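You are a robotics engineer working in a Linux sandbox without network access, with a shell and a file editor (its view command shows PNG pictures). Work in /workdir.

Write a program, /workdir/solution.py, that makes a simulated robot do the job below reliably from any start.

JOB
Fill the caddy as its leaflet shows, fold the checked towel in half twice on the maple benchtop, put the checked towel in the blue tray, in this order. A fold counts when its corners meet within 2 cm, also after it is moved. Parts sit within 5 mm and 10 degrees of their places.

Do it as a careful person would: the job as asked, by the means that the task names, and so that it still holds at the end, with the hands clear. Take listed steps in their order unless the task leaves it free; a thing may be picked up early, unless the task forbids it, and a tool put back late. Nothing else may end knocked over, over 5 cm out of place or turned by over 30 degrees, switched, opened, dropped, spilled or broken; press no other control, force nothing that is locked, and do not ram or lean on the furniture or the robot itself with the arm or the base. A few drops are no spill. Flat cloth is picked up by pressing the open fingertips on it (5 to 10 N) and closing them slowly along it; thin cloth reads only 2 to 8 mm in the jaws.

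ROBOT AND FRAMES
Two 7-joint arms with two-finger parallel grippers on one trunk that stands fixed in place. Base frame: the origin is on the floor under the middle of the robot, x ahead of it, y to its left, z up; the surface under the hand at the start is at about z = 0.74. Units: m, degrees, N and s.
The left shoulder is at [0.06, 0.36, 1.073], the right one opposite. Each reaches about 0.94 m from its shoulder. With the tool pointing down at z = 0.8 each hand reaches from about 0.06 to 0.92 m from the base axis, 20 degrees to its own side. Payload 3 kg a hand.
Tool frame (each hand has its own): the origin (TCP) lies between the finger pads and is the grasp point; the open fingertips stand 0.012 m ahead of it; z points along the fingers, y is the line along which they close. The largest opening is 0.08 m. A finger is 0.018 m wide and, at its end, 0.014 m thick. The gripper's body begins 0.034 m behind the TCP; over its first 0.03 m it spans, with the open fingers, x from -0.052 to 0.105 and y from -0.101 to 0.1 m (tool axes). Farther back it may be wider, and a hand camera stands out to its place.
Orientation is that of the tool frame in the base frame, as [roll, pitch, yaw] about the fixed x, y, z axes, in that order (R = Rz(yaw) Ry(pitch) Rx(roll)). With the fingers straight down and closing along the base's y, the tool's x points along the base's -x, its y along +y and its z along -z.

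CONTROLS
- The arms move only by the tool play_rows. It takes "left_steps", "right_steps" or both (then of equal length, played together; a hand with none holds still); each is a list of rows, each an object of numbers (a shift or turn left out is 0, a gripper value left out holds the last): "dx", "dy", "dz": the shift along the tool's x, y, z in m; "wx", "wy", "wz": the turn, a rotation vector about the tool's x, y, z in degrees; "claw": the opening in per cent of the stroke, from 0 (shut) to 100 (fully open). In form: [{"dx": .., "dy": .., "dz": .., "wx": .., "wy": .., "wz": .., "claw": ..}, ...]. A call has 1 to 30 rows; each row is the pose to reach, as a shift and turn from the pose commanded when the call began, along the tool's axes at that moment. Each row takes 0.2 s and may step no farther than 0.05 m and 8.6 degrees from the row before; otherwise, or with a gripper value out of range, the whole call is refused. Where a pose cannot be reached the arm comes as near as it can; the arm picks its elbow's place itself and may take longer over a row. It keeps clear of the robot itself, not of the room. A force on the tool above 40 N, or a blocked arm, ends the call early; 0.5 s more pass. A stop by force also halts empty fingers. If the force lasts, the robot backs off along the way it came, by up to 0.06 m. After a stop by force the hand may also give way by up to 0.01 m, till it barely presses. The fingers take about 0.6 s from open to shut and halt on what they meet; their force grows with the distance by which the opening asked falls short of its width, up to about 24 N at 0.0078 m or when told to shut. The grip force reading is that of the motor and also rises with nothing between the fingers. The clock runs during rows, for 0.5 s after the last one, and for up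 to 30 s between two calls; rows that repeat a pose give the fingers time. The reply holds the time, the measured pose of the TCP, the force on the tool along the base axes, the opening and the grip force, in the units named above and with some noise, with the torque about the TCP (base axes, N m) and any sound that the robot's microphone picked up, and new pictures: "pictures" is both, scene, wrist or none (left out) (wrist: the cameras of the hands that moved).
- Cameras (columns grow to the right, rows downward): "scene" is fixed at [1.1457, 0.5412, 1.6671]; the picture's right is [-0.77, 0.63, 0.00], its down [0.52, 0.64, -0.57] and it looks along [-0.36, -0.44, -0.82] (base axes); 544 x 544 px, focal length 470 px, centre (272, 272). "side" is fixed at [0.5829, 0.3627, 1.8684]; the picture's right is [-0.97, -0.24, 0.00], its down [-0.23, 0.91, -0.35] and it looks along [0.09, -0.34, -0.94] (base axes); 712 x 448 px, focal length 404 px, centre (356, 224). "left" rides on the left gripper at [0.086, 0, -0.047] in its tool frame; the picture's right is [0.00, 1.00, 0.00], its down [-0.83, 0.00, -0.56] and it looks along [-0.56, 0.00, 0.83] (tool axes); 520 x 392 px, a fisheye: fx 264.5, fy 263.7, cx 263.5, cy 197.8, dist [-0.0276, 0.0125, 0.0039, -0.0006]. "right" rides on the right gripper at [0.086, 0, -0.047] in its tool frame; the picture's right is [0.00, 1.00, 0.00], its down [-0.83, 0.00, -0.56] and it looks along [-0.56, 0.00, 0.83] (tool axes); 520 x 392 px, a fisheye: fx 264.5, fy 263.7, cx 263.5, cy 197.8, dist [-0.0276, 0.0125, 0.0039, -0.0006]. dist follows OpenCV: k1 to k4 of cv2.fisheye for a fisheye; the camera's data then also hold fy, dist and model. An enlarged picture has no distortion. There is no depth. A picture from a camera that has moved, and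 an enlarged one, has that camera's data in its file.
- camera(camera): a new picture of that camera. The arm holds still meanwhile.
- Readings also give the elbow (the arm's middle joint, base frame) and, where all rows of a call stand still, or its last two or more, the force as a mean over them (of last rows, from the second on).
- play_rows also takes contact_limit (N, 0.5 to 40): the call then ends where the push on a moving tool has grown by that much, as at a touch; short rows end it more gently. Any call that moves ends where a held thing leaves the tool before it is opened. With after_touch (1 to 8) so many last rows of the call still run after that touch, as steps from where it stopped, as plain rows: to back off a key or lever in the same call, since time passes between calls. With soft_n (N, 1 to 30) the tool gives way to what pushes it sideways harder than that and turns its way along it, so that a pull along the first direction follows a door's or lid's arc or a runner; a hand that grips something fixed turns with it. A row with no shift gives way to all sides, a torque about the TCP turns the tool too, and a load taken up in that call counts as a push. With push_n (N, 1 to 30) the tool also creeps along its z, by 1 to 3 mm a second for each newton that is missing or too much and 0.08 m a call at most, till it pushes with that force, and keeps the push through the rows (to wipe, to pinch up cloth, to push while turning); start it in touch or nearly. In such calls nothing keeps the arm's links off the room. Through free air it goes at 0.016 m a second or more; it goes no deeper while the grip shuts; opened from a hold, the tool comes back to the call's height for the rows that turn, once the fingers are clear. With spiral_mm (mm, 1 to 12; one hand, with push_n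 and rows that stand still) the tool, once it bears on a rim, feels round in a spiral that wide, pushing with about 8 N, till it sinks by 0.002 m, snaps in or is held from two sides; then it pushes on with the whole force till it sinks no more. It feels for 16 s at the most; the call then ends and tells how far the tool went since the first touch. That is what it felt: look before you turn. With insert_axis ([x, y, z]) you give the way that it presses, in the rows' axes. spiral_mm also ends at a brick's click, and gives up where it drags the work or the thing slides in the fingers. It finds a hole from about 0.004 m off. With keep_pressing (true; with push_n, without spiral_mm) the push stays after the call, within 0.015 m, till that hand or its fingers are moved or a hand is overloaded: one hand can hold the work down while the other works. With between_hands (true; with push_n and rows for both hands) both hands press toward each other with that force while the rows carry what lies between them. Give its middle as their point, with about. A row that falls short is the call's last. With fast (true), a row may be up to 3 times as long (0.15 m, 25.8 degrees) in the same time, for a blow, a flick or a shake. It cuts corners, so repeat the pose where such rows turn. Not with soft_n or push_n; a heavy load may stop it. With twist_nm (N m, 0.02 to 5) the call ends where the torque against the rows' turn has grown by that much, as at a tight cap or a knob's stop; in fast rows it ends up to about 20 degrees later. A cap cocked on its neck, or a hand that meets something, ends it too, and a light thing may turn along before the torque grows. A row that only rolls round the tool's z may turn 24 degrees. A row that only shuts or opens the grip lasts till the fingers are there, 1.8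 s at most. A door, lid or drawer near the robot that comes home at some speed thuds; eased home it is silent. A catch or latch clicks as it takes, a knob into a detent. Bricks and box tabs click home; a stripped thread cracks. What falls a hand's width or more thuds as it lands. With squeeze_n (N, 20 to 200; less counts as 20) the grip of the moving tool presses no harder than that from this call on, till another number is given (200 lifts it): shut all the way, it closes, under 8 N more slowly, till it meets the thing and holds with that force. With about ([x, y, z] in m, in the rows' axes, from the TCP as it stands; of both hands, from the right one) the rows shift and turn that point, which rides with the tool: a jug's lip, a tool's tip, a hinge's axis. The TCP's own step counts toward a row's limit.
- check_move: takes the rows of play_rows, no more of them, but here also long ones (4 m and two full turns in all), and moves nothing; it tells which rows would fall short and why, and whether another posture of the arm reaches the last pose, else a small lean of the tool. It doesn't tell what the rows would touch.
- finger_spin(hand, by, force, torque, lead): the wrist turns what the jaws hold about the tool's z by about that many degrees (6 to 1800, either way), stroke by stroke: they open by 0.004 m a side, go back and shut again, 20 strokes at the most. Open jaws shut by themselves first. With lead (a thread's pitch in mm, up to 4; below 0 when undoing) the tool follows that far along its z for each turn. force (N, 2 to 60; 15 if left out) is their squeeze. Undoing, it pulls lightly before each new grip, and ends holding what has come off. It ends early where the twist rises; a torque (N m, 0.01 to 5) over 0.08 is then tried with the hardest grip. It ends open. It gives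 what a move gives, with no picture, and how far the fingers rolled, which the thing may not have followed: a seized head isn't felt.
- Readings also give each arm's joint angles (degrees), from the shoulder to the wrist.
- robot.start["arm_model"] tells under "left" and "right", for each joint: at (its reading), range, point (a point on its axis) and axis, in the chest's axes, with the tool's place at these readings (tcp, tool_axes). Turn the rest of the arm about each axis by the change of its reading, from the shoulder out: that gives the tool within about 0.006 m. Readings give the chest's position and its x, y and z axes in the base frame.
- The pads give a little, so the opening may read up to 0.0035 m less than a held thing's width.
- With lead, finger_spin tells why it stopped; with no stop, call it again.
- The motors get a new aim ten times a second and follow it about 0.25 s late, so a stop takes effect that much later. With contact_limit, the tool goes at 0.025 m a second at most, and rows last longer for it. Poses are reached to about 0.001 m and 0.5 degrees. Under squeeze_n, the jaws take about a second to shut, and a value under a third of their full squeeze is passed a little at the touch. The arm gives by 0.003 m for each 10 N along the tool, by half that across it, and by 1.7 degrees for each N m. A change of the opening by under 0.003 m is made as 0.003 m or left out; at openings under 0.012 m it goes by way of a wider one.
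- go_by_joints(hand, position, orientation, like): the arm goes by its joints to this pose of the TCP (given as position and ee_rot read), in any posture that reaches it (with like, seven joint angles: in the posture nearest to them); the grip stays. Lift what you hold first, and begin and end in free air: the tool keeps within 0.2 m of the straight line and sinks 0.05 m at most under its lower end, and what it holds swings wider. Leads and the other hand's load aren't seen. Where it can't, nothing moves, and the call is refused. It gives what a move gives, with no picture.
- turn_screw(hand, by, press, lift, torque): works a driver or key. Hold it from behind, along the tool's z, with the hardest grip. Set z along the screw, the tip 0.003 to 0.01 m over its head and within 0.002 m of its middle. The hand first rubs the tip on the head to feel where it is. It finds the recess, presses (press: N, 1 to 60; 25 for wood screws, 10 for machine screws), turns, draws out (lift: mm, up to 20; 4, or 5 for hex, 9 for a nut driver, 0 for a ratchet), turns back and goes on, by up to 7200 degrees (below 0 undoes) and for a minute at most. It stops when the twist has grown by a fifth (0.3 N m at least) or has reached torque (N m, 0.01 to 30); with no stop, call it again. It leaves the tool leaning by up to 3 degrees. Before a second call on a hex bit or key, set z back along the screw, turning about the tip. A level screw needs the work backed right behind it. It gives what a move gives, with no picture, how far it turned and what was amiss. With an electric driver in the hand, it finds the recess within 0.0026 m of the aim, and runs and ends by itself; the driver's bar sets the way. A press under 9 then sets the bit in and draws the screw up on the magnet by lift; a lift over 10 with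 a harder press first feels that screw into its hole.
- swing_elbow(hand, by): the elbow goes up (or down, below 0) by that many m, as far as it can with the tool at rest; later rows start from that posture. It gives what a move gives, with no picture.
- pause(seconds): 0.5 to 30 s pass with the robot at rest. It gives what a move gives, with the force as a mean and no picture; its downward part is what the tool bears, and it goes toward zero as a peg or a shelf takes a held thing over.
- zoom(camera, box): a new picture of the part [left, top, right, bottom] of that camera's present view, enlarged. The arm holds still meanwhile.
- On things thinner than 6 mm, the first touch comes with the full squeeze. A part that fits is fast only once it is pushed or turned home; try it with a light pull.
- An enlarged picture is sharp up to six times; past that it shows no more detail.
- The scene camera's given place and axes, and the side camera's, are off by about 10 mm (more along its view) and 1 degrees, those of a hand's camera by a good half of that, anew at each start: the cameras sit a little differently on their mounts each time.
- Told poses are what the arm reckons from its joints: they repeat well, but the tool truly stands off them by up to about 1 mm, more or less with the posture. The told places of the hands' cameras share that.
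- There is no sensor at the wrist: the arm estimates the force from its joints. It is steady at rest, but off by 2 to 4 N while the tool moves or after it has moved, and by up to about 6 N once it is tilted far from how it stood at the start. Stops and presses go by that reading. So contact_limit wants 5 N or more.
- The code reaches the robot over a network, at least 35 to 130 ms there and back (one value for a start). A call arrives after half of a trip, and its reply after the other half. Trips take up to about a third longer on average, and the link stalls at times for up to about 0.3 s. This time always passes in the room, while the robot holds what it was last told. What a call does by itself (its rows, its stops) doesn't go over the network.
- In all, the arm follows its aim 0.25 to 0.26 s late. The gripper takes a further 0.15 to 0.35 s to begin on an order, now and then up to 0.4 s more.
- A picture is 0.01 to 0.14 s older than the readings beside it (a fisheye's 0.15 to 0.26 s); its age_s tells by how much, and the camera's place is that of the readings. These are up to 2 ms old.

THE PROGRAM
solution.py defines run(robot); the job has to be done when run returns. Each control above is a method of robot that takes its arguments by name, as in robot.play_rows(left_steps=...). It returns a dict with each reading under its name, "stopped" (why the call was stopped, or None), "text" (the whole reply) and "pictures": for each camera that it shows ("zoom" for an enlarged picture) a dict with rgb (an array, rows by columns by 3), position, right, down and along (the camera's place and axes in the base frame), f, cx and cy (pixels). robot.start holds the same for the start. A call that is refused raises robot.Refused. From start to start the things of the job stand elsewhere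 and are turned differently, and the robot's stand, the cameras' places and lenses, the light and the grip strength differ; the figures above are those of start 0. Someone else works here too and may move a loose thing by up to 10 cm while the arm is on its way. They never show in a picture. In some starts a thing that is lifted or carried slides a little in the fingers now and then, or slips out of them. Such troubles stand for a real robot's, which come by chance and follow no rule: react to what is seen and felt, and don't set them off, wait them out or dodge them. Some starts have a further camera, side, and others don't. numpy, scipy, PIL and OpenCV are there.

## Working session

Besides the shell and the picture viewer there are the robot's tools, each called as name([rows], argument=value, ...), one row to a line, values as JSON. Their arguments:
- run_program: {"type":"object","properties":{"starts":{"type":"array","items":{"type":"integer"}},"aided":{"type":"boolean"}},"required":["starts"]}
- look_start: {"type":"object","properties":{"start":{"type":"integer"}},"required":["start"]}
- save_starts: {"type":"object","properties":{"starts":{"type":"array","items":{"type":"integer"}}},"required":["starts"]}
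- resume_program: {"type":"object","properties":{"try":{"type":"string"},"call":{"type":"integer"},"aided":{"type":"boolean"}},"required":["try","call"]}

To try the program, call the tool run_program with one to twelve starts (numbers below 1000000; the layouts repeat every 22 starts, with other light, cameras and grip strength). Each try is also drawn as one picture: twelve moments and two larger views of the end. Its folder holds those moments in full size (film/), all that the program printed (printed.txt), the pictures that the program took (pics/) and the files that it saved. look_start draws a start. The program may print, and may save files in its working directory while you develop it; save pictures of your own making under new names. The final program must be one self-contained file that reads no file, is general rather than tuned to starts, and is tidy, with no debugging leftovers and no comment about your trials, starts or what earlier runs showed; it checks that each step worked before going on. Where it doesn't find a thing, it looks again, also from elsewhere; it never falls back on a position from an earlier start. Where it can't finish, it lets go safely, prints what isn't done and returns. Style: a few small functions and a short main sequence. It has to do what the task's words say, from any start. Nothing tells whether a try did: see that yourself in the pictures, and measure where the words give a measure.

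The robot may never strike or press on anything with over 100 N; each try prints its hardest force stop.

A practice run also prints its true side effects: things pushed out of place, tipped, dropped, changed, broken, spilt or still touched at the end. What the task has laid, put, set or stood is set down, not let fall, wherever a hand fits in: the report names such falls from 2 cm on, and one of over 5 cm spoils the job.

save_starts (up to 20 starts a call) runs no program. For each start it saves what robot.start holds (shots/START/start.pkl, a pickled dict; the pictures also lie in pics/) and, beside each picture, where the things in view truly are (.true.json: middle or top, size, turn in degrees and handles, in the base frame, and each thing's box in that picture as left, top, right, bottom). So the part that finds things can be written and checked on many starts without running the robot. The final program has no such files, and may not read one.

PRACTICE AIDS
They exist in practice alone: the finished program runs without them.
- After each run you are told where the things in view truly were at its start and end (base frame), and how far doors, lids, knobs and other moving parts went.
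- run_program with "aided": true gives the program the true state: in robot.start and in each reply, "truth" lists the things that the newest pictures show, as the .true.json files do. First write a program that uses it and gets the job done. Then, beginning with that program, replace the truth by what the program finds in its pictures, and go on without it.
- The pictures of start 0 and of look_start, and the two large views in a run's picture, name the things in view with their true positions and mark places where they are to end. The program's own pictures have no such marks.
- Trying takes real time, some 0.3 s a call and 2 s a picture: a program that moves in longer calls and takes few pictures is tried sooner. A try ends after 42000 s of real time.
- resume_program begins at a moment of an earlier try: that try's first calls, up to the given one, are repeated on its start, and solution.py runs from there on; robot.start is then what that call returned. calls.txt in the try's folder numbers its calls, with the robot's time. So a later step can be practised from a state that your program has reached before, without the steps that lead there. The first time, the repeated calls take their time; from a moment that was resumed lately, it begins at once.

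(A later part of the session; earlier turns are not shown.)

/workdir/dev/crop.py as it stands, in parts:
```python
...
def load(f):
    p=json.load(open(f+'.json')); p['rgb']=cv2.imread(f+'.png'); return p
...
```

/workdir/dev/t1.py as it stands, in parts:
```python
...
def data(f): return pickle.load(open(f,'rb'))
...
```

```bash
cd /workdir; cat dev/dbg.py dev/known.py dev/x2.py dev/x3.py dev/dm.py dev/sum.sh
```

```text
# ---------------- development logging ----------------
import pickle, time, functools
np.set_printoptions(precision=3, suppress=True, linewidth=200)
LOG, TRUTH, T0 = [], {}, time.time()
NAMES={'mustard pot':'wholegrain mustard pot','cayenne tin':'cayenne tin','cornstarch shaker':'cornstarch shaker','salt shaker':'small salt shaker','tablespoon':'tablespoon scoop','teaspoon':'teaspoon scoop','caddy':'seasoning caddy','tray':'blue tray'}
NOTE = open('note.txt', 'w')
def note(*a):
    print(*a, file=NOTE, flush=True)
_call = Arms.call
def _logged(self, control, **k):
    import sys
    r = _call(self, control, **k)
    self.n = getattr(self, 'n', 0) + 1
    global ARMS; ARMS = self
    tr = r.get('truth') or []
    for t in (tr['things'] if isinstance(tr, dict) else tr): TRUTH[t['name']] = t
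    who = []; f = sys._getframe(1)
    while f and len(who) < 6:
        if f.f_code.co_name not in ('wrapped', 'move', 'look', '<listcomp>', '<dictcomp>', '<genexpr>'): who.append(f.f_code.co_name)
        f = f.f_back
    if control == 'camera':
        h = k['camera']
        LOG.append(dict(n=self.n, tag=who[0], who=who, cam=h, view=r['pictures'][h], truth=dict(TRUTH), pos=self.reading[h+'_position'], rot=self.reading[h+'_ee_rot'], width=self.width(h), mount=self.mounts[h], reading={a: b for a, b in self.reading.items() if a not in ('pictures', 'truth', 'text')}))
        note(self.n, 'look', len(LOG) - 1, h, who[:2])
        if who[0] in ('fold_sideways', 'lay_in_tray'): note('   seen', len(LOG) - 1, corners_now())
    elif r.get('stopped') or 'spiral_mm' in k or 'push_n' in k:
        note(self.n, r['t'], who[:2], (r.get('stopped') or '')[:110], r['text'][:400] if 'spiral_mm' in k else '')
    return r
Arms.call = _logged
def trace(name, show):
    inner = globals()[name]
    def wrapped(*a, **k):
        try: r = inner(*a, **k)
        except Mishap as m:
            note('   !!', name, m); raise
        note('  ', name, *show(r, *a)); return r
    globals()[name] = wrapped
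def versus(name, s):
    t = TRUTH.get(NAMES[name])
    if not t or s is None: return ''
    c = placed(np.array([0, 0, t['size'][2] / 2]), s)
    return 'err', ((c - t['centre']) * 1000).round(1).tolist(), round(wrap(s[3] - t['yaw'], SHAPES[name].symmetry), 1), t['tilt']
_fit = fit
def fit(*a, **k):
    global LASTQ
    r = _fit(*a, **k); LASTQ = round(r.quality, 2); return r
trace('locate', lambda r, spots, name, views: (name, r, spots.get(name), round(_fit(SHAPES[name], spots[name], views).quality, 2) if name in spots else '', *versus(name, spots.get(name))))
trace('confirm', lambda r, arms, name, spot: (name, LASTQ, ((r - spot)[:4] * [1000, 1000, 1000, 1]).round(1), *versus(name, r)))
trace('plan_move', lambda r, spots, name: (name, gripping(spots[name], r.pick), gripping(r.goal, r.put)))
trace('lower', lambda r, arms, *a: (round(r * 1000, 1), arms.width('right')))
def logged_run(job):
    def run(robot):
        try: job(robot)
        finally:
            pickle.dump(LOG, open('data.pkl', 'wb')); print('real', round(time.time() - T0), 'sim', ARMS.reading['t'])
    return run
def corners_now():
    t = TRUTH.get('checked towel')
    if not t: return ''
    c = np.array(t['own_corners']); flat = c.copy()
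    over = (c[:, 0] < 0.53) & (c[:, 2] < 0.741)
    flat[over, 0] = 0.53 - np.hypot(0.53 - c[over, 0], 0.741 - c[over, 2]); flat[over, 2] = 0.741
    return np.round(flat * 1000).astype(int).tolist()
def spread_now():
    c = np.array(TRUTH['checked towel']['own_corners']); d = lambda i, j: int(round(1000 * np.linalg.norm(c[i] - c[j])))
    return 'pairs', [d(0, 1), d(3, 2), d(0, 3), d(1, 2), d(0, 2), d(1, 3)], 'top', TRUTH['checked towel']['top_z']
if 'front_corner' in globals():
    trace('front_corner', lambda r, *a: ((r * 1000).round(1), corners_now()))
    trace('outermost', lambda r, *a: ((r * 1000).round(1), corners_now()))
    trace('free_lane', lambda r, *a: (np.array(r),))
    trace('pinch', lambda r, arms, hand, pose, *a: (r, pose, arms.width(hand)))
    def snap(arms):
        r = arms.call('zoom', camera='scene', box=[110, 120, 470, 480])
        LOG.append(dict(n=arms.n, tag='snap', cam='scene', view={'rgb': cv2.resize(r['pictures']['zoom']['rgb'], (520, 392), interpolation=cv2.INTER_AREA)}))
        return len(LOG) - 1, corners_now()
    trace('draw', lambda r, arms, *a: (arms.reading['t'], arms.width('left'), arms.width('right'), *(snap(arms) if SNAP else ())))
SNAP = False
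KNOWN = {
  (0.786, 0.396): ([-0.0011, -0.00504, 0.00116, -0.01191, 0.00252, 0.00075], [-0.0056, 0.0009, 0.00599, -6e-05, 0.00302, -0.00673], [0.855, -0.352, 0, -96.0, 0, 0], [0.786, 0.396, 0, 5.0, 0, 0]),
  (0.862, 0.413): ([0.00017, -0.00191, -0.00821, 0.00159, 0.00157, 0.01846], [0.00128, -0.00362, 0.00361, -0.00384, 0.00527, 0.00364], [0.838, -0.261, 0, -85.0, 0, 0], [0.862, 0.413, 0, -29.0, 0, 0]),
  (0.789, 0.417): ([0.00261, -0.00402, -0.00392, -0.00226, -0.00286, 0.01034], [0.00419, 0.00118, -0.0007, 0.00217, 0.00073, -0.00815], [0.846, -0.32, 0, -87.0, 0, 0], [0.789, 0.417, 0, 10.0, 0, 0]),
  (0.817, 0.377): ([0.00716, 0.00449, -0.00611, -0.0065, -0.00311, 0.00593], [0.00031, 0.0025, -0.01409, 0.0131, -0.00103, 0.0048], [0.838, -0.319, 0, -80.0, 0, 0], [0.817, 0.377, 0, 3.0, 0, 0]),
  (0.749, 0.403): ([-0.00167, 0.00205, -0.00359, 0.00268, 0.00073, 0.01714], [0.00344, 0.0023, -0.01077, 0.00033, -0.00627, -0.00216], [0.848, -0.282, 0, -81.0, 0, 0], [0.749, 0.403, 0, 8.0, 0, 0]),
  (0.757, 0.422): ([-0.00031, -0.00281, -0.0155, -0.00596, -0.00033, 0.00229], [0.00295, 0.00228, -0.01608, -0.00126, 0.00373, 0.00994], [0.836, -0.329, 0, -87.0, 0, 0], [0.757, 0.422, 0, 28.0, 0, 0]),
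}
def restore(robot):
    arms = Arms(robot)

    r = arms.robot.camera(camera='scene'); tr = r['truth']
    top = [t for t in (tr['things'] if isinstance(tr, dict) else tr) if t['name'] == 'linen tray'][0]['top']
    left, right, caddy, tray = KNOWN[min(KNOWN, key=lambda k: np.hypot(k[0] - top[0], k[1] - top[1]))]
    arms.mounts = {'left': np.array(left), 'right': np.array(right)}
    return arms, np.array(caddy), np.array(tray)
SNAP = False
@logged_run
def run(robot):
    arms, caddy, tray = restore(robot)
    snap(arms); t = TRUTH['checked towel']; c = np.array(corners_now()) / 1000
    stage = 0 if c[0, 1] > 0.1 and c[3, 0] > 0.75 else 1 if t['lies_open'] > 0.7 else 2 if t['lies_open'] > 0.4 else 3
    note('stage', stage)
    right, left = (placed(np.vstack(SHAPES[name].lines), spot)[:, 1] for name, spot in (("caddy", caddy), ("tray", tray)))
    lane = Lane(0.529, (right.max() + left.min()) / 2); under = {'left': c[3, :2], 'right': c[0, :2]}; corner = c[2, :2]
    try:
        if stage <= 0:
            arms.park("left")
            viewpoint = [0.62, 0.08, 1.02, 0, -8, 0]
            arms.move({"right": [viewpoint]}, opening=0.036, hold=2)
            lane = free_lane(arms.look("right"), caddy, tray)
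            spread(arms, lane, viewpoint); note('SPREAD', arms.n, arms.reading['t'])
        if stage <= 1: under = fold_forward(arms, lane); snap(arms); note('FOLD1', arms.n, arms.reading['t'], *spread_now(), corners_now())
        if stage <= 2: corner = fold_sideways(arms, lane, under); snap(arms); note('FOLD2', arms.n, arms.reading['t'], *spread_now(), corners_now())
        lay_in_tray(arms, lane, corner, tray); snap(arms); note('END', *spread_now(), corners_now())
    except Mishap as m: print('FAILED', m)
@logged_run
def run(robot):
    arms, caddy, tray = restore(robot)
    def where(tag):
        arms.call('camera', camera='right'); t = TRUTH['tablespoon scoop']; print(tag, arms.reading['t'], arms.pose('right')[:3], arms.width('right'), arms.reading['right_grip_force'], t['centre'], t['yaw'], t['tilt'])
    arms.grip(['right'], 0); where('gripped')
    here = arms.pose('right')
    try:
        arms.move({"right": [raised(here, 0.041)]}, step=0.015); where('up')
        arms.move({"right": [[0.821, -0.29, 0.805, 84.3, 0, 20]]}, step=0.025, hold=2); where('over')
    except Mishap as m:
        print(m); where('lost'); arms.call('pause', seconds=1); where('later')
import sys,pickle,cv2,numpy as np
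# dm.py run tags cols size
D=pickle.load(open(f'runs/{sys.argv[1]}/data.pkl','rb')); tags=sys.argv[2].split(','); cols,size=int(sys.argv[3]),int(sys.argv[4])
ims=[]
for i,d in enumerate(D):
    if d['tag'] in tags or str(i) in tags:
        im=cv2.resize(np.ascontiguousarray(d['view']['rgb'][...,::-1]),(size,size*392//520),interpolation=cv2.INTER_AREA); cv2.putText(im,f"{i} {d['tag']} {d.get('k') or d['cam']}",(4,14),0,0.5,(0,255,255),1); ims.append(im)
while len(ims)%cols: ims.append(ims[0]*0)
cv2.imwrite('view/m.png',np.vstack([np.hstack(ims[i:i+cols]) for i in range(0,len(ims),cols)]))
#!/bin/bash
for d in /workdir/runs/$1_*; do echo "== $(basename $d) $(cat $d/printed.txt | tr '\n' ' ' | cut -c1-400)"; awk '/^   lower/{printf "%s ",$2} END{print ""}' $d/note.txt; grep -E '!!|False|^tray|spiral|left the tool' $d/note.txt | cut -c1-200; echo "surveys: $(grep -c 'locate caddy' $d/note.txt)"; done
```

```bash
cd /workdir; ls runs | tail -30; nproc; free -g; cat runs/051_start1/note.txt | cut -c1-220 | tail -70
```

```text
040_start1
040_start2
041_start3
041_start4
042_start10
042_start11
042_start12
042_start13
042_start15
042_start17
042_start19
042_start7
043_start10
043_start19
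044_start10
044_start19
045_start0
045_start1
045_start2
045_start3
045_start5
045_start7
046_start2
047_start2
048_start2
049_start2
050_start2
051_start1
052_start0
053_start0
2
               total        used        free      shared  buff/cache   available
Mem:               3           0           3           0           0           3
Swap:              0           0           0
19 288.1 ['pinch', 'pinch_corner'] stopped in row 5 (left hand): the force on the tool changed by as much as was asked; the commanded pose now li 
20 293.9 ['pinch', 'pinch_corner']  
   pinch True [   0.824    0.188    0.753 -154.96     0.       0.   ] 0.0014
   draw 300.9 0.0014 0.0016
   draw 306.0 0.0014 0.0016
   draw 311.8 0.0014 0.0016
25 look 6 left ['lay_tail', 'spread']
   front_corner [497.9 220.8] [[659, -79, 847], [497, -60, 741], [496, 221, 741], [631, 147, 838]]
26 look 7 right ['lay_tail', 'spread']
   front_corner [495.2 -68.7] [[659, -78, 847], [497, -60, 741], [496, 221, 741], [630, 147, 838]]
   draw 317.8 0.0014 0.0016
28 look 8 left ['lay_tail', 'spread']
   front_corner [502.4 220.5] [[672, -77, 848], [503, -93, 741], [498, 219, 741], [635, 146, 838]]
29 look 9 right ['lay_tail', 'spread']
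   front_corner [501.  -98.4] [[671, -77, 848], [503, -93, 741], [498, 219, 741], [634, 146, 838]]
   draw 323.5 0.0014 0.0016
31 look 10 left ['lay_tail', 'spread']
   front_corner [511.2 218.3] [[675, -80, 849], [514, -96, 741], [508, 218, 741], [638, 146, 839]]
32 look 11 right ['lay_tail', 'spread']
   front_corner [512.8 -97.4] [[675, -80, 850], [514, -96, 741], [508, 218, 741], [638, 146, 839]]
   draw 327.0 0.0014 0.0016
SPREAD 36 332.1
38 look 12 left ['see_corner', 'fold_forward']
   front_corner [511. 215.] [[800, -103, 741], [515, -96, 741], [508, 218, 741], [771, 147, 742]]
40 look 13 right ['see_corner', 'fold_forward']
   front_corner [515.4 -96.7] [[800, -103, 741], [515, -96, 741], [508, 218, 741], [771, 147, 742]]
   draw 346.9 0.002 0.0018
   draw 351.3 0.002 0.0018
   draw 357.1 0.002 0.0018
47 look 14 left ['lay_tail', 'fold_forward']
   front_corner [504.1 219.1] [[494, -95, 741], [684, -96, 909], [679, 218, 915], [502, 218, 741]]
48 look 15 right ['lay_tail', 'fold_forward']
   front_corner [493.2 -95.2] [[494, -95, 741], [684, -96, 909], [679, 218, 915], [502, 218, 741]]
   draw 363.1 0.002 0.0018
50 look 16 left ['lay_tail', 'fold_forward']
   front_corner [512.4 209.5] [[510, -104, 741], [699, -96, 908], [676, 217, 916], [510, 209, 741]]
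51 look 17 right ['lay_tail', 'fold_forward']
   front_corner [ 510.4 -106.1] [[510, -104, 741], [699, -96, 908], [676, 217, 916], [510, 209, 741]]
   draw 366.7 0.002 0.0018
   draw 369.5 0.002 0.0018
FOLD1 56 372.8 pairs [9, 9, 313, 315, 321, 307] top 0.757 [[509, -104, 741], [515, -98, 741], [507, 217, 741], [509, 209, 741]]
58 look 19 left ['see_corner', 'fold_sideways']
   front_corner [510.3 215.7] [[509, -104, 741], [515, -98, 741], [507, 217, 741], [509, 209, 741]]
60 look 20 right ['see_corner', 'fold_sideways']
   front_corner [ 513.5 -104.6] [[509, -104, 741], [515, -98, 741], [507, 217, 741], [509, 209, 741]]
65 look 21 left ['pinch_corner', 'fold_sideways']
   outermost [701. -94.] [[509, -104, 744], [514, -99, 744], [507, 217, 741], [509, 209, 741]]
67 look 22 left ['pinch_corner', 'fold_sideways']
   outermost [702. -94.] [[509, -105, 743], [514, -99, 744], [507, 217, 741], [509, 209, 741]]
69 394.2 ['pinch', 'pinch_corner'] stopped in row 6 (left hand): the force on the tool changed by as much as was asked; the commanded pose now li 
70 398.0 ['pinch', 'pinch_corner']  
   pinch True [   0.69    -0.092    0.756 -180.       0.       5.   ] 0.002
   draw 410.0 0.002 0.0025
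76 look 23 left ['fold_sideways', 'run']
   seen 23 [[512, 214, 762], [517, 203, 762], [504, 213, 741], [506, 206, 741]]
78 look 24 left ['fold_sideways', 'run']
   seen 24 [[510, 212, 766], [516, 201, 762], [504, 213, 741], [506, 206, 741]]
80 look 25 left ['fold_sideways', 'run']
   seen 25 [[502, 206, 741], [507, 200, 741], [498, 211, 741], [500, 204, 741]]
FOLD2 83 429.8 pairs [8, 9, 9, 15, 8, 11] top 0.762 [[502, 206, 741], [507, 200, 741], [498, 211, 741], [500, 204, 741]]
85 look 27 left ['see_corner', 'lay_in_tray']
   front_corner [501.8 212.3] [[502, 206, 741], [507, 200, 741], [498, 211, 741], [500, 204, 741]]
   draw 444.0 0.0041 0.0124
   draw 447.6 0.0041 0.0124
91 look 28 left ['lay_in_tray', 'run']
   seen 28 [[823, 520, 1014], [815, 518, 1008], [804, 530, 1014], [800, 523, 1010]]
   draw 456.0 0.0043 0.0124
96 look 29 left ['lay_in_tray', 'run']
   seen 29 [[812, 529, 751], [813, 523, 748], [805, 534, 746], [803, 528, 745]]
END pairs [7, 6, 11, 14, 10, 12] top 0.768 [[812, 529, 751], [813, 523, 748], [805, 534, 746], [803, 528, 745]]
```

View /workdir/start0/pics/000_scene.png

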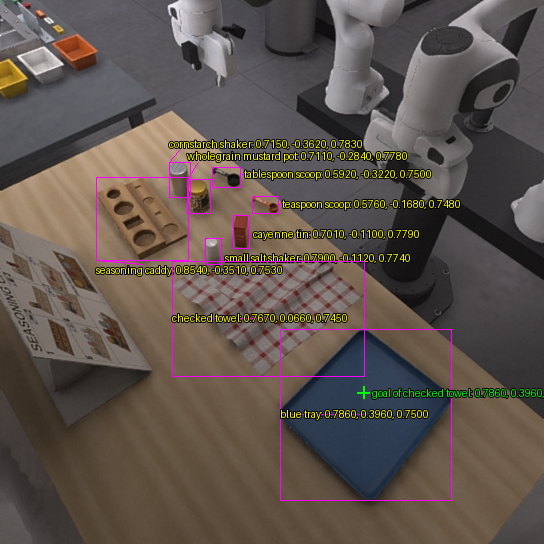

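```bash
cd /workdir; grep -n -i 'teaspoon' runs/045_start1/note.txt | cut -c1-230; tail -32 runs/045_start1/note.txt | cut -c1-200; python dev/dm.py 045_start1 $(python -c "
import pickle
D=pickle.load(open('runs/045_start1/data.pkl','rb'));print(','.join(str(i) for i in range(len(D)-8,len(D))))") 4 390
```

```text
11:   locate teaspoon True [  0.615  -0.165   0.    274.799   0.      0.   ] 0.71 err [-0.6, -1.9, 0.0] -0.2 0
73:   plan_move teaspoon [ 0.617 -0.19   0.76  94.799  0.    10.   ] [ 0.807 -0.353  0.766 95.454  0.    10.   ]
75:   confirm teaspoon 0.85 [-0.4 -0.6  0.   0.2] err [-1.0, -2.5, 0.0] 0.0 0
77:   confirm teaspoon 0.78 [-0.2  1.3  0.   0.4] err [-1.2, -1.2, 0.0] 0.4 0
84:   confirm teaspoon 0.72 [ 0.2 -0.7  0.  -3.6] err [-2.3, -1.2, -2.0] -0.3 15
95:   locate teaspoon True [  0.803  -0.329   0.006 268.738   0.      0.   ] 0.51 err [-2.4, -2.3, -2.0] -3.3 15
84 look 23 right ['confirm', 'move_part']
   confirm tablespoon 0.62 [0.6 0.1 0.  0.4] err [-1.1, -0.7, 0.0] -0.2 0
   plan_move teaspoon [ 0.617 -0.19   0.76  94.799  0.    10.   ] [ 0.807 -0.353  0.766 95.454  0.    10.   ]
86 look 24 right ['confirm', 'pick_up']
   confirm teaspoon 0.85 [-0.4 -0.6  0.   0.2] err [-1.0, -2.5, 0.0] 0.0 0
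88 look 25 right ['confirm', 'pick_up']
   confirm teaspoon 0.78 [-0.2  1.3  0.   0.4] err [-1.2, -1.2, 0.0] 0.4 0
   lower -0.5 0.0281
93 look 26 right ['confirm', 'move_part']
   confirm caddy 0.45 [-1.7  0.2  0.  -0.1] err [-1.5, -0.3, 0.0] 0.3 0
95 193.3 ['lower', 'insert'] stopped in row 8 (right hand): the force on the tool changed by as much as was asked; the commanded pose now l 
   lower 7.3 0.0108
98 look 27 right ['confirm', 'move_part']
   confirm teaspoon 0.72 [ 0.2 -0.7  0.  -3.6] err [-2.3, -1.2, -2.0] -0.3 15
101 look 28 right ['overlook', 'fill_caddy']
103 look 29 right ['overlook', 'fill_caddy']
105 look 30 right ['overlook', 'fill_caddy']
107 look 31 right ['overlook', 'fill_caddy']
   locate caddy True [  0.838  -0.262   0.    275.352   0.      0.   ] 0.64 err [-0.4, -1.0, 0.0] 0.4 0
   locate mustard pot True [  0.859  -0.17    0.006 275.489   0.      0.   ] 0.68 err [-0.6, -1.4, 0.0] 0.5 0
   locate cayenne tin True [  0.864  -0.235   0.006 275.802   0.      0.   ] 0.79 err [-0.2, -1.5, 0.0] 0.8 0
   locate cornstarch shaker True [  0.87   -0.297   0.006 275.176   0.      0.   ] 0.71 err [-1.6, -2.2, 0.0] 0.2 0
   locate salt shaker True [  0.876  -0.358   0.007 275.401   0.      0.   ] 0.8 err [-0.6, -2.0, 0.7] 0.4 0
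   locate tablespoon True [  0.793  -0.202   0.006 275.876   0.      0.   ] 0.6 err [-0.9, -1.4, 0.0] -0.1 0
   locate teaspoon True [  0.803  -0.329   0.006 268.738   0.      0.   ] 0.51 err [-2.4, -2.3, -2.0] -3.3 15
109 look 32 right ['run', 'run']
112 look 33 left ['overlook', 'run']
114 look 34 left ['overlook', 'run']
116 look 35 left ['overlook', 'run']
118 look 36 left ['overlook', 'run']
tray err [2.2, -2.9, 0.0] -0.7 0 [ 0.173 -1.906 -8.211  1.592  1.565 18.465] [ 1.277 -3.616  3.614 -3.84   5.267  3.637]
120 look 37 left ['run', 'run']
```

View /workdir/view/m.png

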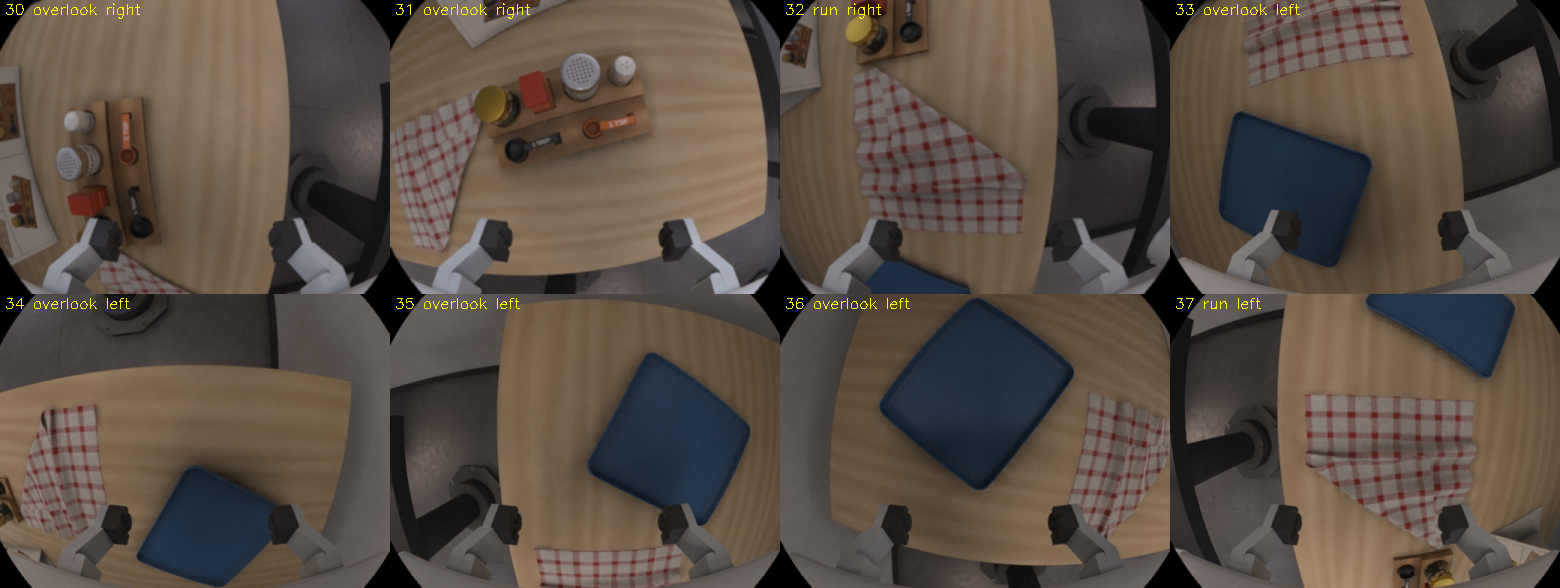

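```bash
cd /workdir; for d in runs/044_* runs/045_*; do echo "== $d"; awk '/plan_move/{printf "\n%s %s: ",$2,$3; if ($2 ~ /spoon/) printf "%s ", $0} /^   lower/{printf "L%s/%s ",$2,$3} /confirm caddy/{printf "C[%s] ", $0}' $d/note.txt | sed 's/  */ /g; s/confirm caddy//; s/plan_move//' | cut -c1-260; echo; grep 'locate t.*spoon' $d/note.txt | tail -2 | sed 's/  */ /g'; done
```

```text
== runs/044_start10

mustard pot: L0.2/0.069 C[  0.81 [ 0.1 -0.9 0. 0.2] err [0.2, -1.0, 0.0] 0.9 0] L4.9/0.0525 
cayenne tin: L0.0/0.0455 C[  0.55 [-0.6 -0.2 0. -0.4] err [-0.4, -1.2, 0.0] 0.6 0] L5.3/0.0305 
cornstarch shaker: L-0.1/0.0635 C[  0.62 [-0.2 0.7 0. 0.1] err [-0.5, -0.4, 0.0] 0.6 0] L20.1/0.0485 
salt shaker: L0.6/0.05 C[  0.45 [-1.2 -0.3 0. -0.1] err [-0.7, -0.7, 0.0] 0.6 0] L5.2/0.0302 
tablespoon [:  tablespoon [ 0.613 -0.296 0.764 101.19 0. 15. ] [ 0.818 -0.296 0.77 80.616 0. 15. ] L0.7/0.0283 C[  0.46 [1. 0.5 0. 0.1] err [0.2, -0.2, 0.0] 0.7 0] L10.4/0.0112 
teaspoon [:  teaspoon [ 0.635 -0.092 0.76 121.706 0. 10. ] [ 0.798 -0.421 0.766 80.742 0. 10. ] L-0.6/0.0283 C[  0.56 [-0.9 -0.2 0. -0.2] err [-0.7, -0.3, 0.0] 0.6 0] L6.4/0.011 

 locate tablespoon True [ 0.822 -0.28 0.006 259.864 0. 0. ] 0.6 err [0.1, 0.2, -0.4] -0.1 0
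 locate teaspoon True [ 0.799 -0.407 0. 257.156 0. 0. ] 0.47 err [-0.2, -2.5, -6.0] -3.8 0
== runs/044_start19

mustard pot: L-0.2/0.0691 C[  0.87 [-0.9 1.2 0. 0.1] err [-1.2, 1.4, 0.0] -0.3 0] L4.6/0.0526 
cayenne tin: L-0.1/0.0456 C[  0.87 [ 0.2 -0.1 0. 0.1] err [-1.0, 1.3, 0.0] -0.2 0] L4.0/0.0305 
cornstarch shaker: L0.2/0.0634 C[  0.65 [-0.7 -0.5 0. -0.2] err [-1.6, 0.8, 0.0] -0.4 0] L5.1/0.049 
salt shaker: L-0.1/0.0499 C[  0.57 [-0. -0.6 0. -0. ] err [-1.6, 0.3, 0.0] -0.4 0] L5.0/0.0302 
tablespoon [:  tablespoon [ 0.594 -0.326 0.764 76.402 0. 20. ] [ 0.812 -0.205 0.77 86.572 0. 20. ] L0.6/0.0283 C[  0.59 [-0.2 -0.1 0. 0.1] err [-1.8, 0.2, 0.0] -0.3 0] L7.1/0.0108 
teaspoon [:  teaspoon [ 0.583 -0.159 0.76 89.804 0. 10. ] [ 0.804 -0.341 0.766 86.672 0. 10. ] L0.2/0.0276 C[  0.6 [ 0. -0.1 0. -0. ] err [-1.8, 0.1, 0.0] -0.3 0] L6.3/0.011 

 locate tablespoon True [ 0.812 -0.2 0.006 267.662 0. 0. ] 0.63 err [-0.8, 0.3, -0.3] -0.3 0
 locate teaspoon True [ 0.804 -0.326 0. 262.905 0. 0. ] 0.39 err [-0.9, 0.9, -6.0] -3.1 0
== runs/045_start0

mustard pot: L-0.4/0.069 C[  0.74 [-0.1 -0.4 0. 0.1] err [1.1, -0.9, 0.0] 0.7 0] L20.4/0.0531 L4.7/0.0531 
cayenne tin: L0.9/0.0459 C[  0.47 [-0.2 -0.7 0. -0.3] err [-0.1, -0.6, 0.0] 0.4 0] L5.5/0.0304 
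cornstarch shaker: L-0.1/0.0634 C[  0.67 [-0.2 0.4 0. 0.2] err [-0.3, -0.2, 0.0] 0.6 0] L5.0/0.0485 
salt shaker: L0.1/0.0505 C[  0.45 [-0.2 0. 0. -0.3] err [-0.5, -0.2, 0.0] 0.3 0] L9.4/0.0304 
tablespoon [:  tablespoon [ 0.593 -0.327 0.764 106.298 0. 20. ] [ 0.821 -0.29 0.77 84.293 0. 20. ] L0.2/0.0281 
tablespoon [:  tablespoon [ 0.56 -0.391 0.764 116.542 0. 20. ] [ 0.821 -0.289 0.77 84.487 0. 20. ] L0.0/0.0277 
tablespoon [:  tablespoon [ 0.559 -0.391 0.764 114.46 0. 20. ] [ 0.821 -0.289 0.77 84.503 0. 20. ] L0.4/0.0281 
tablespoon [:  tablespoon [ 0.559 -0.391 0.764 115.776 0. 20. ] [ 0.821 -0.289 0.77 84.418 0. 20. ] L0.3/0.0281 
tablespoon [:  tablespoon [ 0.559 -0.391 0.764 115.949 0. 20. ] [ 0.821 -0.289 0.77 84.488 0. 20. ] L-0.1/0.0284 
tablespoon [:  tablespoon [ 0.559 -0.392 0.764 113.576 0. 20. ] [ 0.821 -0.289 0.77 84.483 0. 20. ] L0.3/0.0281 
tablespoon [:  tablespoon [ 0.56 -0.392 0.764 114.309 0. 20. ] [ 0.822 -0.289 0.77 84.485 0. 20. ] L0.0/0.0277 
tablespoon [:  tablespoon [ 0.56 -0.39 0.764 118.384 0. 20. ] [ 0.821 -0.289 0.77 84.426 0. 20. ] L0.4/0.0277 
tablespoon [:  tablespoon [ 0.559 -0.392 0.764 113.714 0. 20. ] [ 0.821 -0.289 0.77 84.469 0. 20. ] L0.4/0.0281 
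tablespoon [:  tablespoon [ 0.559 -0.392 0.764 113.171 0. 20. ] [ 0.821 -0.289 0.77 84.503 0. 20. ] L-0.5/0.0281 
tablespoon [:  tablespoon [ 0.559 -0.392 0.764 114.353 0. 20. ] [ 0.822 -0.289 0.77 84.506 0. 20. ] L0.3/0.0277 
tablespoon [:  tablespoon [ 0.559 -0.391 0.764 115.571 0. 20. ] [ 0.821 -0.289 0.77 84.392 0. 20. ] L0.2/0.0284 
tablespoon [:  tablespoon [ 0.558 -0.392 0.764 113.154 0. 20. ] [ 0.821 -0.289 0.77 84.496 0. 20. ] L0.4/0.0281 
tablespoon [:  tablespoon [ 0.559 -0.392 0.764 113.456 0. 20. ] [ 0.821 -0.289 0.77 84.47 0. 20. ] L-0.2/0.0281 

 locate tablespoon True [ 0.557 -0.387 0. 293.456 0. 0. ] 0.58 err [1.6, 0.6, 0.0] 4.5 180
 locate teaspoon True [ 0.576 -0.168 0. 286.423 0. 0. ] 0.73 err [0.3, -0.1, 0.0] 0.4 0
== runs/045_start1

mustard pot: L-0.2/0.0689 C[  0.66 [-0.2 1.2 0. 0. ] err [-0.9, 0.1, 0.0] 0.5 0] L20.1/0.0526 L4.7/0.0526 
cayenne tin: L0.1/0.0455 C[  0.79 [ 0.2 -0.2 0. 0.1] err [-0.7, -0.1, 0.0] 0.6 0] L4.7/0.0304 
cornstarch shaker: L0.4/0.0634 C[  0.58 [ 0.4 -1.8 0. -0.4] err [-0.3, -1.9, 0.0] 0.2 0] L5.4/0.0486 
salt shaker: L-0.2/0.0506 C[  0.39 [-1.6 1.8 0. 0.2] err [-1.9, -0.1, 0.0] 0.4 0] L4.7/0.0304 
tablespoon [:  tablespoon [ 0.626 -0.346 0.764 -75.14 0. -20. ] [ 0.791 -0.206 0.77 -84.599 0. -20. ] L-0.4/0.0284 C[  0.31 [ 2.1 -0.4 0. 0.1] err [0.2, -0.5, 0.0] 0.5 0] L9.2/0.011 
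teaspoon [:  teaspoon [ 0.617 -0.19 0.76 94.799 0. 10. ] [ 0.807 -0.353 0.766 95.454 0. 10. ] L-0.5/0.0281 C[  0.45 [-1.7 0.2 0. -0.1] err [-1.5, -0.3, 0.0] 0.3 0] L7.3/0.0108 

 locate tablespoon True [ 0.793 -0.202 0.006 275.876 0. 0. ] 0.6 err [-0.9, -1.4, 0.0] -0.1 0
 locate teaspoon True [ 0.803 -0.329 0.006 268.738 0. 0. ] 0.51 err [-2.4, -2.3, -2.0] -3.3 15
== runs/045_start2

mustard pot: L-0.1/0.0691 C[  0.77 [-0.4 -1. 0. 0.2] err [-0.2, -0.7, 0.0] 0.3 0] L4.7/0.0528 
cayenne tin: L-0.2/0.0456 C[  0.55 [ 0.1 -0.1 0. -0.3] err [-0.1, 0.2, 0.0] -0.0 0] L21.0/0.0305 L4.8/0.0305 
cornstarch shaker: L-0.1/0.0634 C[  0.57 [-0.4 0.1 0. -0. ] err [-0.6, 0.3, 0.0] -0.1 0] L21.2/0.049 L4.7/0.049 
salt shaker: L0.5/0.0499 C[  0.51 [-0.5 -0. 0. -0. ] err [-1.1, 0.3, 0.0] -0.1 0] L5.2/0.0302 
tablespoon [:  tablespoon [ 0.636 -0.383 0.764 -99.94 0. -20. ] [ 0.802 -0.263 0.77 -87.098 0. -20. ] L0.0/0.0283 C[  0.43 [0.9 0.2 0. 0. ] err [-0.2, 0.5, 0.0] -0.1 0] L7.7/0.011 
teaspoon [:  teaspoon [ 0.604 -0.065 0.76 84.057 0. 10. ] [ 0.81 -0.399 0.766 92.946 0. 10. ] L-0.4/0.0281 C[  0.58 [-0.5 0.1 0. -0. ] err [-0.7, 0.6, 0.0] -0.1 0] L6.2/0.011 

 locate tablespoon True [ 0.803 -0.256 0.006 272.277 0. 0. ] 0.6 err [-0.5, 1.5, 0.0] 0.3 0
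 locate teaspoon True [ 0.81 -0.383 0.006 271.858 0. 0. ] 0.5 err [-0.1, 0.9, 0.0] -1.1 0
== runs/045_start3

mustard pot: L-0.9/0.0691 C[  0.84 [ 0.9 -1.1 0. 0.3] err [2.1, -1.3, 0.0] 0.7 0] L9.2/0.0524 
cayenne tin: L-0.9/0.0454 C[  0.6 [-2.2 0.1 0. -0.3] err [-1.0, -1.2, 0.0] 0.4 0] L4.2/0.0305 
cornstarch shaker: L0.0/0.0635 C[  0.65 [ 1. -0.9 0. 0.1] err [-0.0, -2.1, 0.0] 0.6 0] L5.5/0.0486 
salt shaker: L-0.1/0.0505 C[  0.56 [-0.4 1.2 0. -0.2] err [-0.5, -0.9, 0.0] 0.4 0] L6.2/0.0302 
tablespoon [:  tablespoon [ 0.607 -0.325 0.764 -91.132 0. -20. ] [ 0.788 -0.269 0.77 -79.585 0. -20. ] L0.0/0.0281 C[  0.64 [ 0.4 -0.8 0. -0.1] err [-0.0, -1.7, 0.0] 0.4 0] L9.0/0.0108 
teaspoon [:  teaspoon [ 0.596 -0.198 0.76 62.808 0. 10. ] [ 0.813 -0.404 0.766 100.353 0. 10. ] L-0.2/0.0278 C[  0.66 [-0.5 1.5 0. -0. ] err [-0.6, -0.1, 0.0] 0.3 0] L6.7/0.0108 

 locate tablespoon True [ 0.788 -0.264 0.006 280.187 0. 0. ] 0.6 err [0.1, 0.1, 0.0] 0.2 0
 locate teaspoon True [ 0.809 -0.388 0.006 277.075 0. 0. ] 0.52 err [0.2, -0.4, 0.0] -1.9 0
== runs/045_start5

mustard pot: L0.7/0.0691 C[  0.92 [-0.6 1.4 0. 0.1] err [-0.4, 2.1, 0.0] 0.3 0] L5.7/0.0528 
cayenne tin: L0.0/0.0458 C[  0.88 [ 0.3 -0.2 0. 0. ] err [-0.1, 1.8, 0.0] 0.4 0] L5.1/0.0304 
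cornstarch shaker: L0.0/0.0634 C[  0.64 [1. 0.2 0. 0.2] err [0.9, 2.0, 0.0] 0.6 0] L20.6/0.049 L5.1/0.049 
salt shaker: L-0.3/0.0499 C[  0.62 [-1.4 0.7 0. -0.1] err [-0.5, 2.7, 0.0] 0.5 0] L5.3/0.0304 
tablespoon [:  tablespoon [ 0.581 -0.289 0.764 75.903 0. 20. ] [ 0.798 -0.228 0.77 99.499 0. 20. ] 
tablespoon [:  tablespoon [ 0.583 -0.349 0.764 72.99 0. 20. ] [ 0.799 -0.229 0.77 99.334 0. 20. ] L0.1/0.0282 C[  0.6 [-1.8 0.2 0. 0.2] err [-1.5, 1.3, 0.0] 0.5 0] L5.4/0.0112 
teaspoon [:  teaspoon [ 0.659 -0.199 0.76 -73.135 0. -10. ] [ 0.822 -0.374 0.766 -80.496 0. -10. ] L-0.6/0.0282 C[  0.75 [ 2.9 -0.9 0. -0.1] err [1.4, 0.5, 0.0] 0.4 0] L9.4/0.0112 

 locate tablespoon True [ 0.798 -0.223 0.006 279.946 0. 0. ] 0.66 err [-0.7, 1.9, 0.0] -0.1 0
 locate teaspoon True [ 0.819 -0.35 0.006 281.194 0. 0. ] 0.58 err [-0.7, 0.7, 0.0] 0.2 0
== runs/045_start7

mustard pot: L-0.3/0.069 C[  0.82 [-0.4 1.4 0. 0.1] err [-0.1, 0.1, 0.0] 0.3 0] L5.0/0.0526 
cayenne tin: L-0.2/0.0456 C[  0.79 [-0.4 -0.1 0. -0.1] err [-0.6, 0.0, 0.0] 0.1 0] L5.0/0.0304 
cornstarch shaker: L0.4/0.0635 C[  0.61 [0.9 0.4 0. 0.2] err [0.3, 0.4, 0.0] 0.3 0] L5.4/0.0488 
salt shaker: L0.4/0.05 C[  0.45 [-1. -0. 0. -0.3] err [-0.6, 0.4, 0.0] 0.0 0] L5.4/0.0306 
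tablespoon [:  tablespoon [ 0.605 -0.347 0.764 -99.149 0. -20. ] [ 0.794 -0.292 0.77 -86.953 0. -20. ] L-0.3/0.0285 C[  0.35 [ 0.9 -0.5 0. 0.1] err [0.3, -0.2, 0.0] 0.1 0] L10.4/0.0112 
teaspoon [:  teaspoon [ 0.658 -0.059 0.76 74.179 0. 10. ] [ 0.802 -0.409 0.766 93.127 0. 10. ] L-0.4/0.0281 C[  0.57 [-1.1 0.3 0. -0.1] err [-0.8, 0.1, 0.0] 0.1 0] L7.0/0.0112 

 locate tablespoon True [ 0.795 -0.268 0.006 273.518 0. 0. ] 0.6 err [0.9, -0.3, 0.0] -0.5 0
 locate teaspoon True [ 0.8 -0.395 0.006 269.933 0. 0. ] 0.49 err [1.2, -2.2, 0.0] -3.1 0
```

```bash
cd /workdir; python - <<'E'
import pickle,glob,numpy as np
for f in sorted(glob.glob('runs/04[45]_*/data.pkl')):
    D=pickle.load(open(f,'rb'))
    for i,d in enumerate(D):
        if d['tag']=='confirm' and 0.008<d['width']<0.013:
            ts=[(np.linalg.norm(np.array(d['truth'][n]['centre'])-d['pos']),n) for n in('tablespoon scoop','teaspoon scoop') if n in d['truth']]
            n=min(ts)[1]; t=d['truth'][n]
            print(f[5:17],i,n[:4],'rel',np.round((np.array(t['centre'])-d['pos'])*1000,1),'tilt',t['tilt'],'yaw',t['yaw'],'rot',d['rot'], {k:v for k,v in t.items() if k not in('name','centre','tilt','yaw','box','size','top')} if i>100 else '')
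print(t)
E
```

```text
044_start10/ 26 tabl rel [  4.2  15.8 -13.7] tilt 1 yaw -99.0 rot [-165.1, -0.2, -99.2] 
044_start10/ 30 teas rel [  3.4  16.1 -11.3] tilt 1 yaw -99.0 rot [-169.8, 0.2, -99.0] 
044_start19/ 22 tabl rel [  1.8   4.4 -14.7] tilt 6 yaw -94.0 rot [-159.7, 0.3, -93.5] 
044_start19/ 26 teas rel [  2.   14.9 -11.4] tilt 1 yaw -93.0 rot [-169.7, 0.2, -93.2] 
045_start1/d 22 tabl rel [  1.5   5.5 -13.5] tilt 1 yaw -84.0 rot [159.7, -0.3, 95.8] 
045_start1/d 26 teas rel [  0.4  27.7 -10.4] tilt 16 yaw -85.0 rot [-169.8, 0.2, -84.4] 
045_start2/d 22 tabl rel [  2.4   4.5 -13.4] tilt 2 yaw -87.0 rot [159.9, -0.2, 92.9] 
045_start2/d 26 teas rel [  0.7  15.  -11.4] tilt 0 yaw -87.0 rot [-169.8, 0.0, -87.2] 
045_start3/d 22 tabl rel [  0.7   5.5 -14.1] tilt 1 yaw -80.0 rot [159.6, 0.1, 100.0] 
045_start3/d 26 teas rel [ -1.7  15.6 -11.9] tilt 4 yaw -80.0 rot [-169.9, -0.1, -79.5] 
045_start5/d 28 tabl rel [  0.6   4.4 -14.3] tilt 1 yaw -80.0 rot [-159.8, 0.0, -80.4] 
045_start5/d 32 teas rel [ -3.2  23.6 -11.3] tilt 0 yaw -81.0 rot [170.1, 0.2, 99.6] 
045_start7/d 22 tabl rel [  0.1  25.3 -14.1] tilt 1 yaw -86.0 rot [160.2, -0.1, 93.3] 
045_start7/d 26 teas rel [  0.   16.3 -11.4] tilt 1 yaw -87.0 rot [-169.8, 0.0, -87.1] 
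{'name': 'teaspoon scoop', 'centre': [0.801, -0.393, 0.789], 'size': [0.079, 0.026, 0.016], 'yaw': -87.0, 'tilt': 1, 'foot_top_z': [0.78, 0.797]}
```

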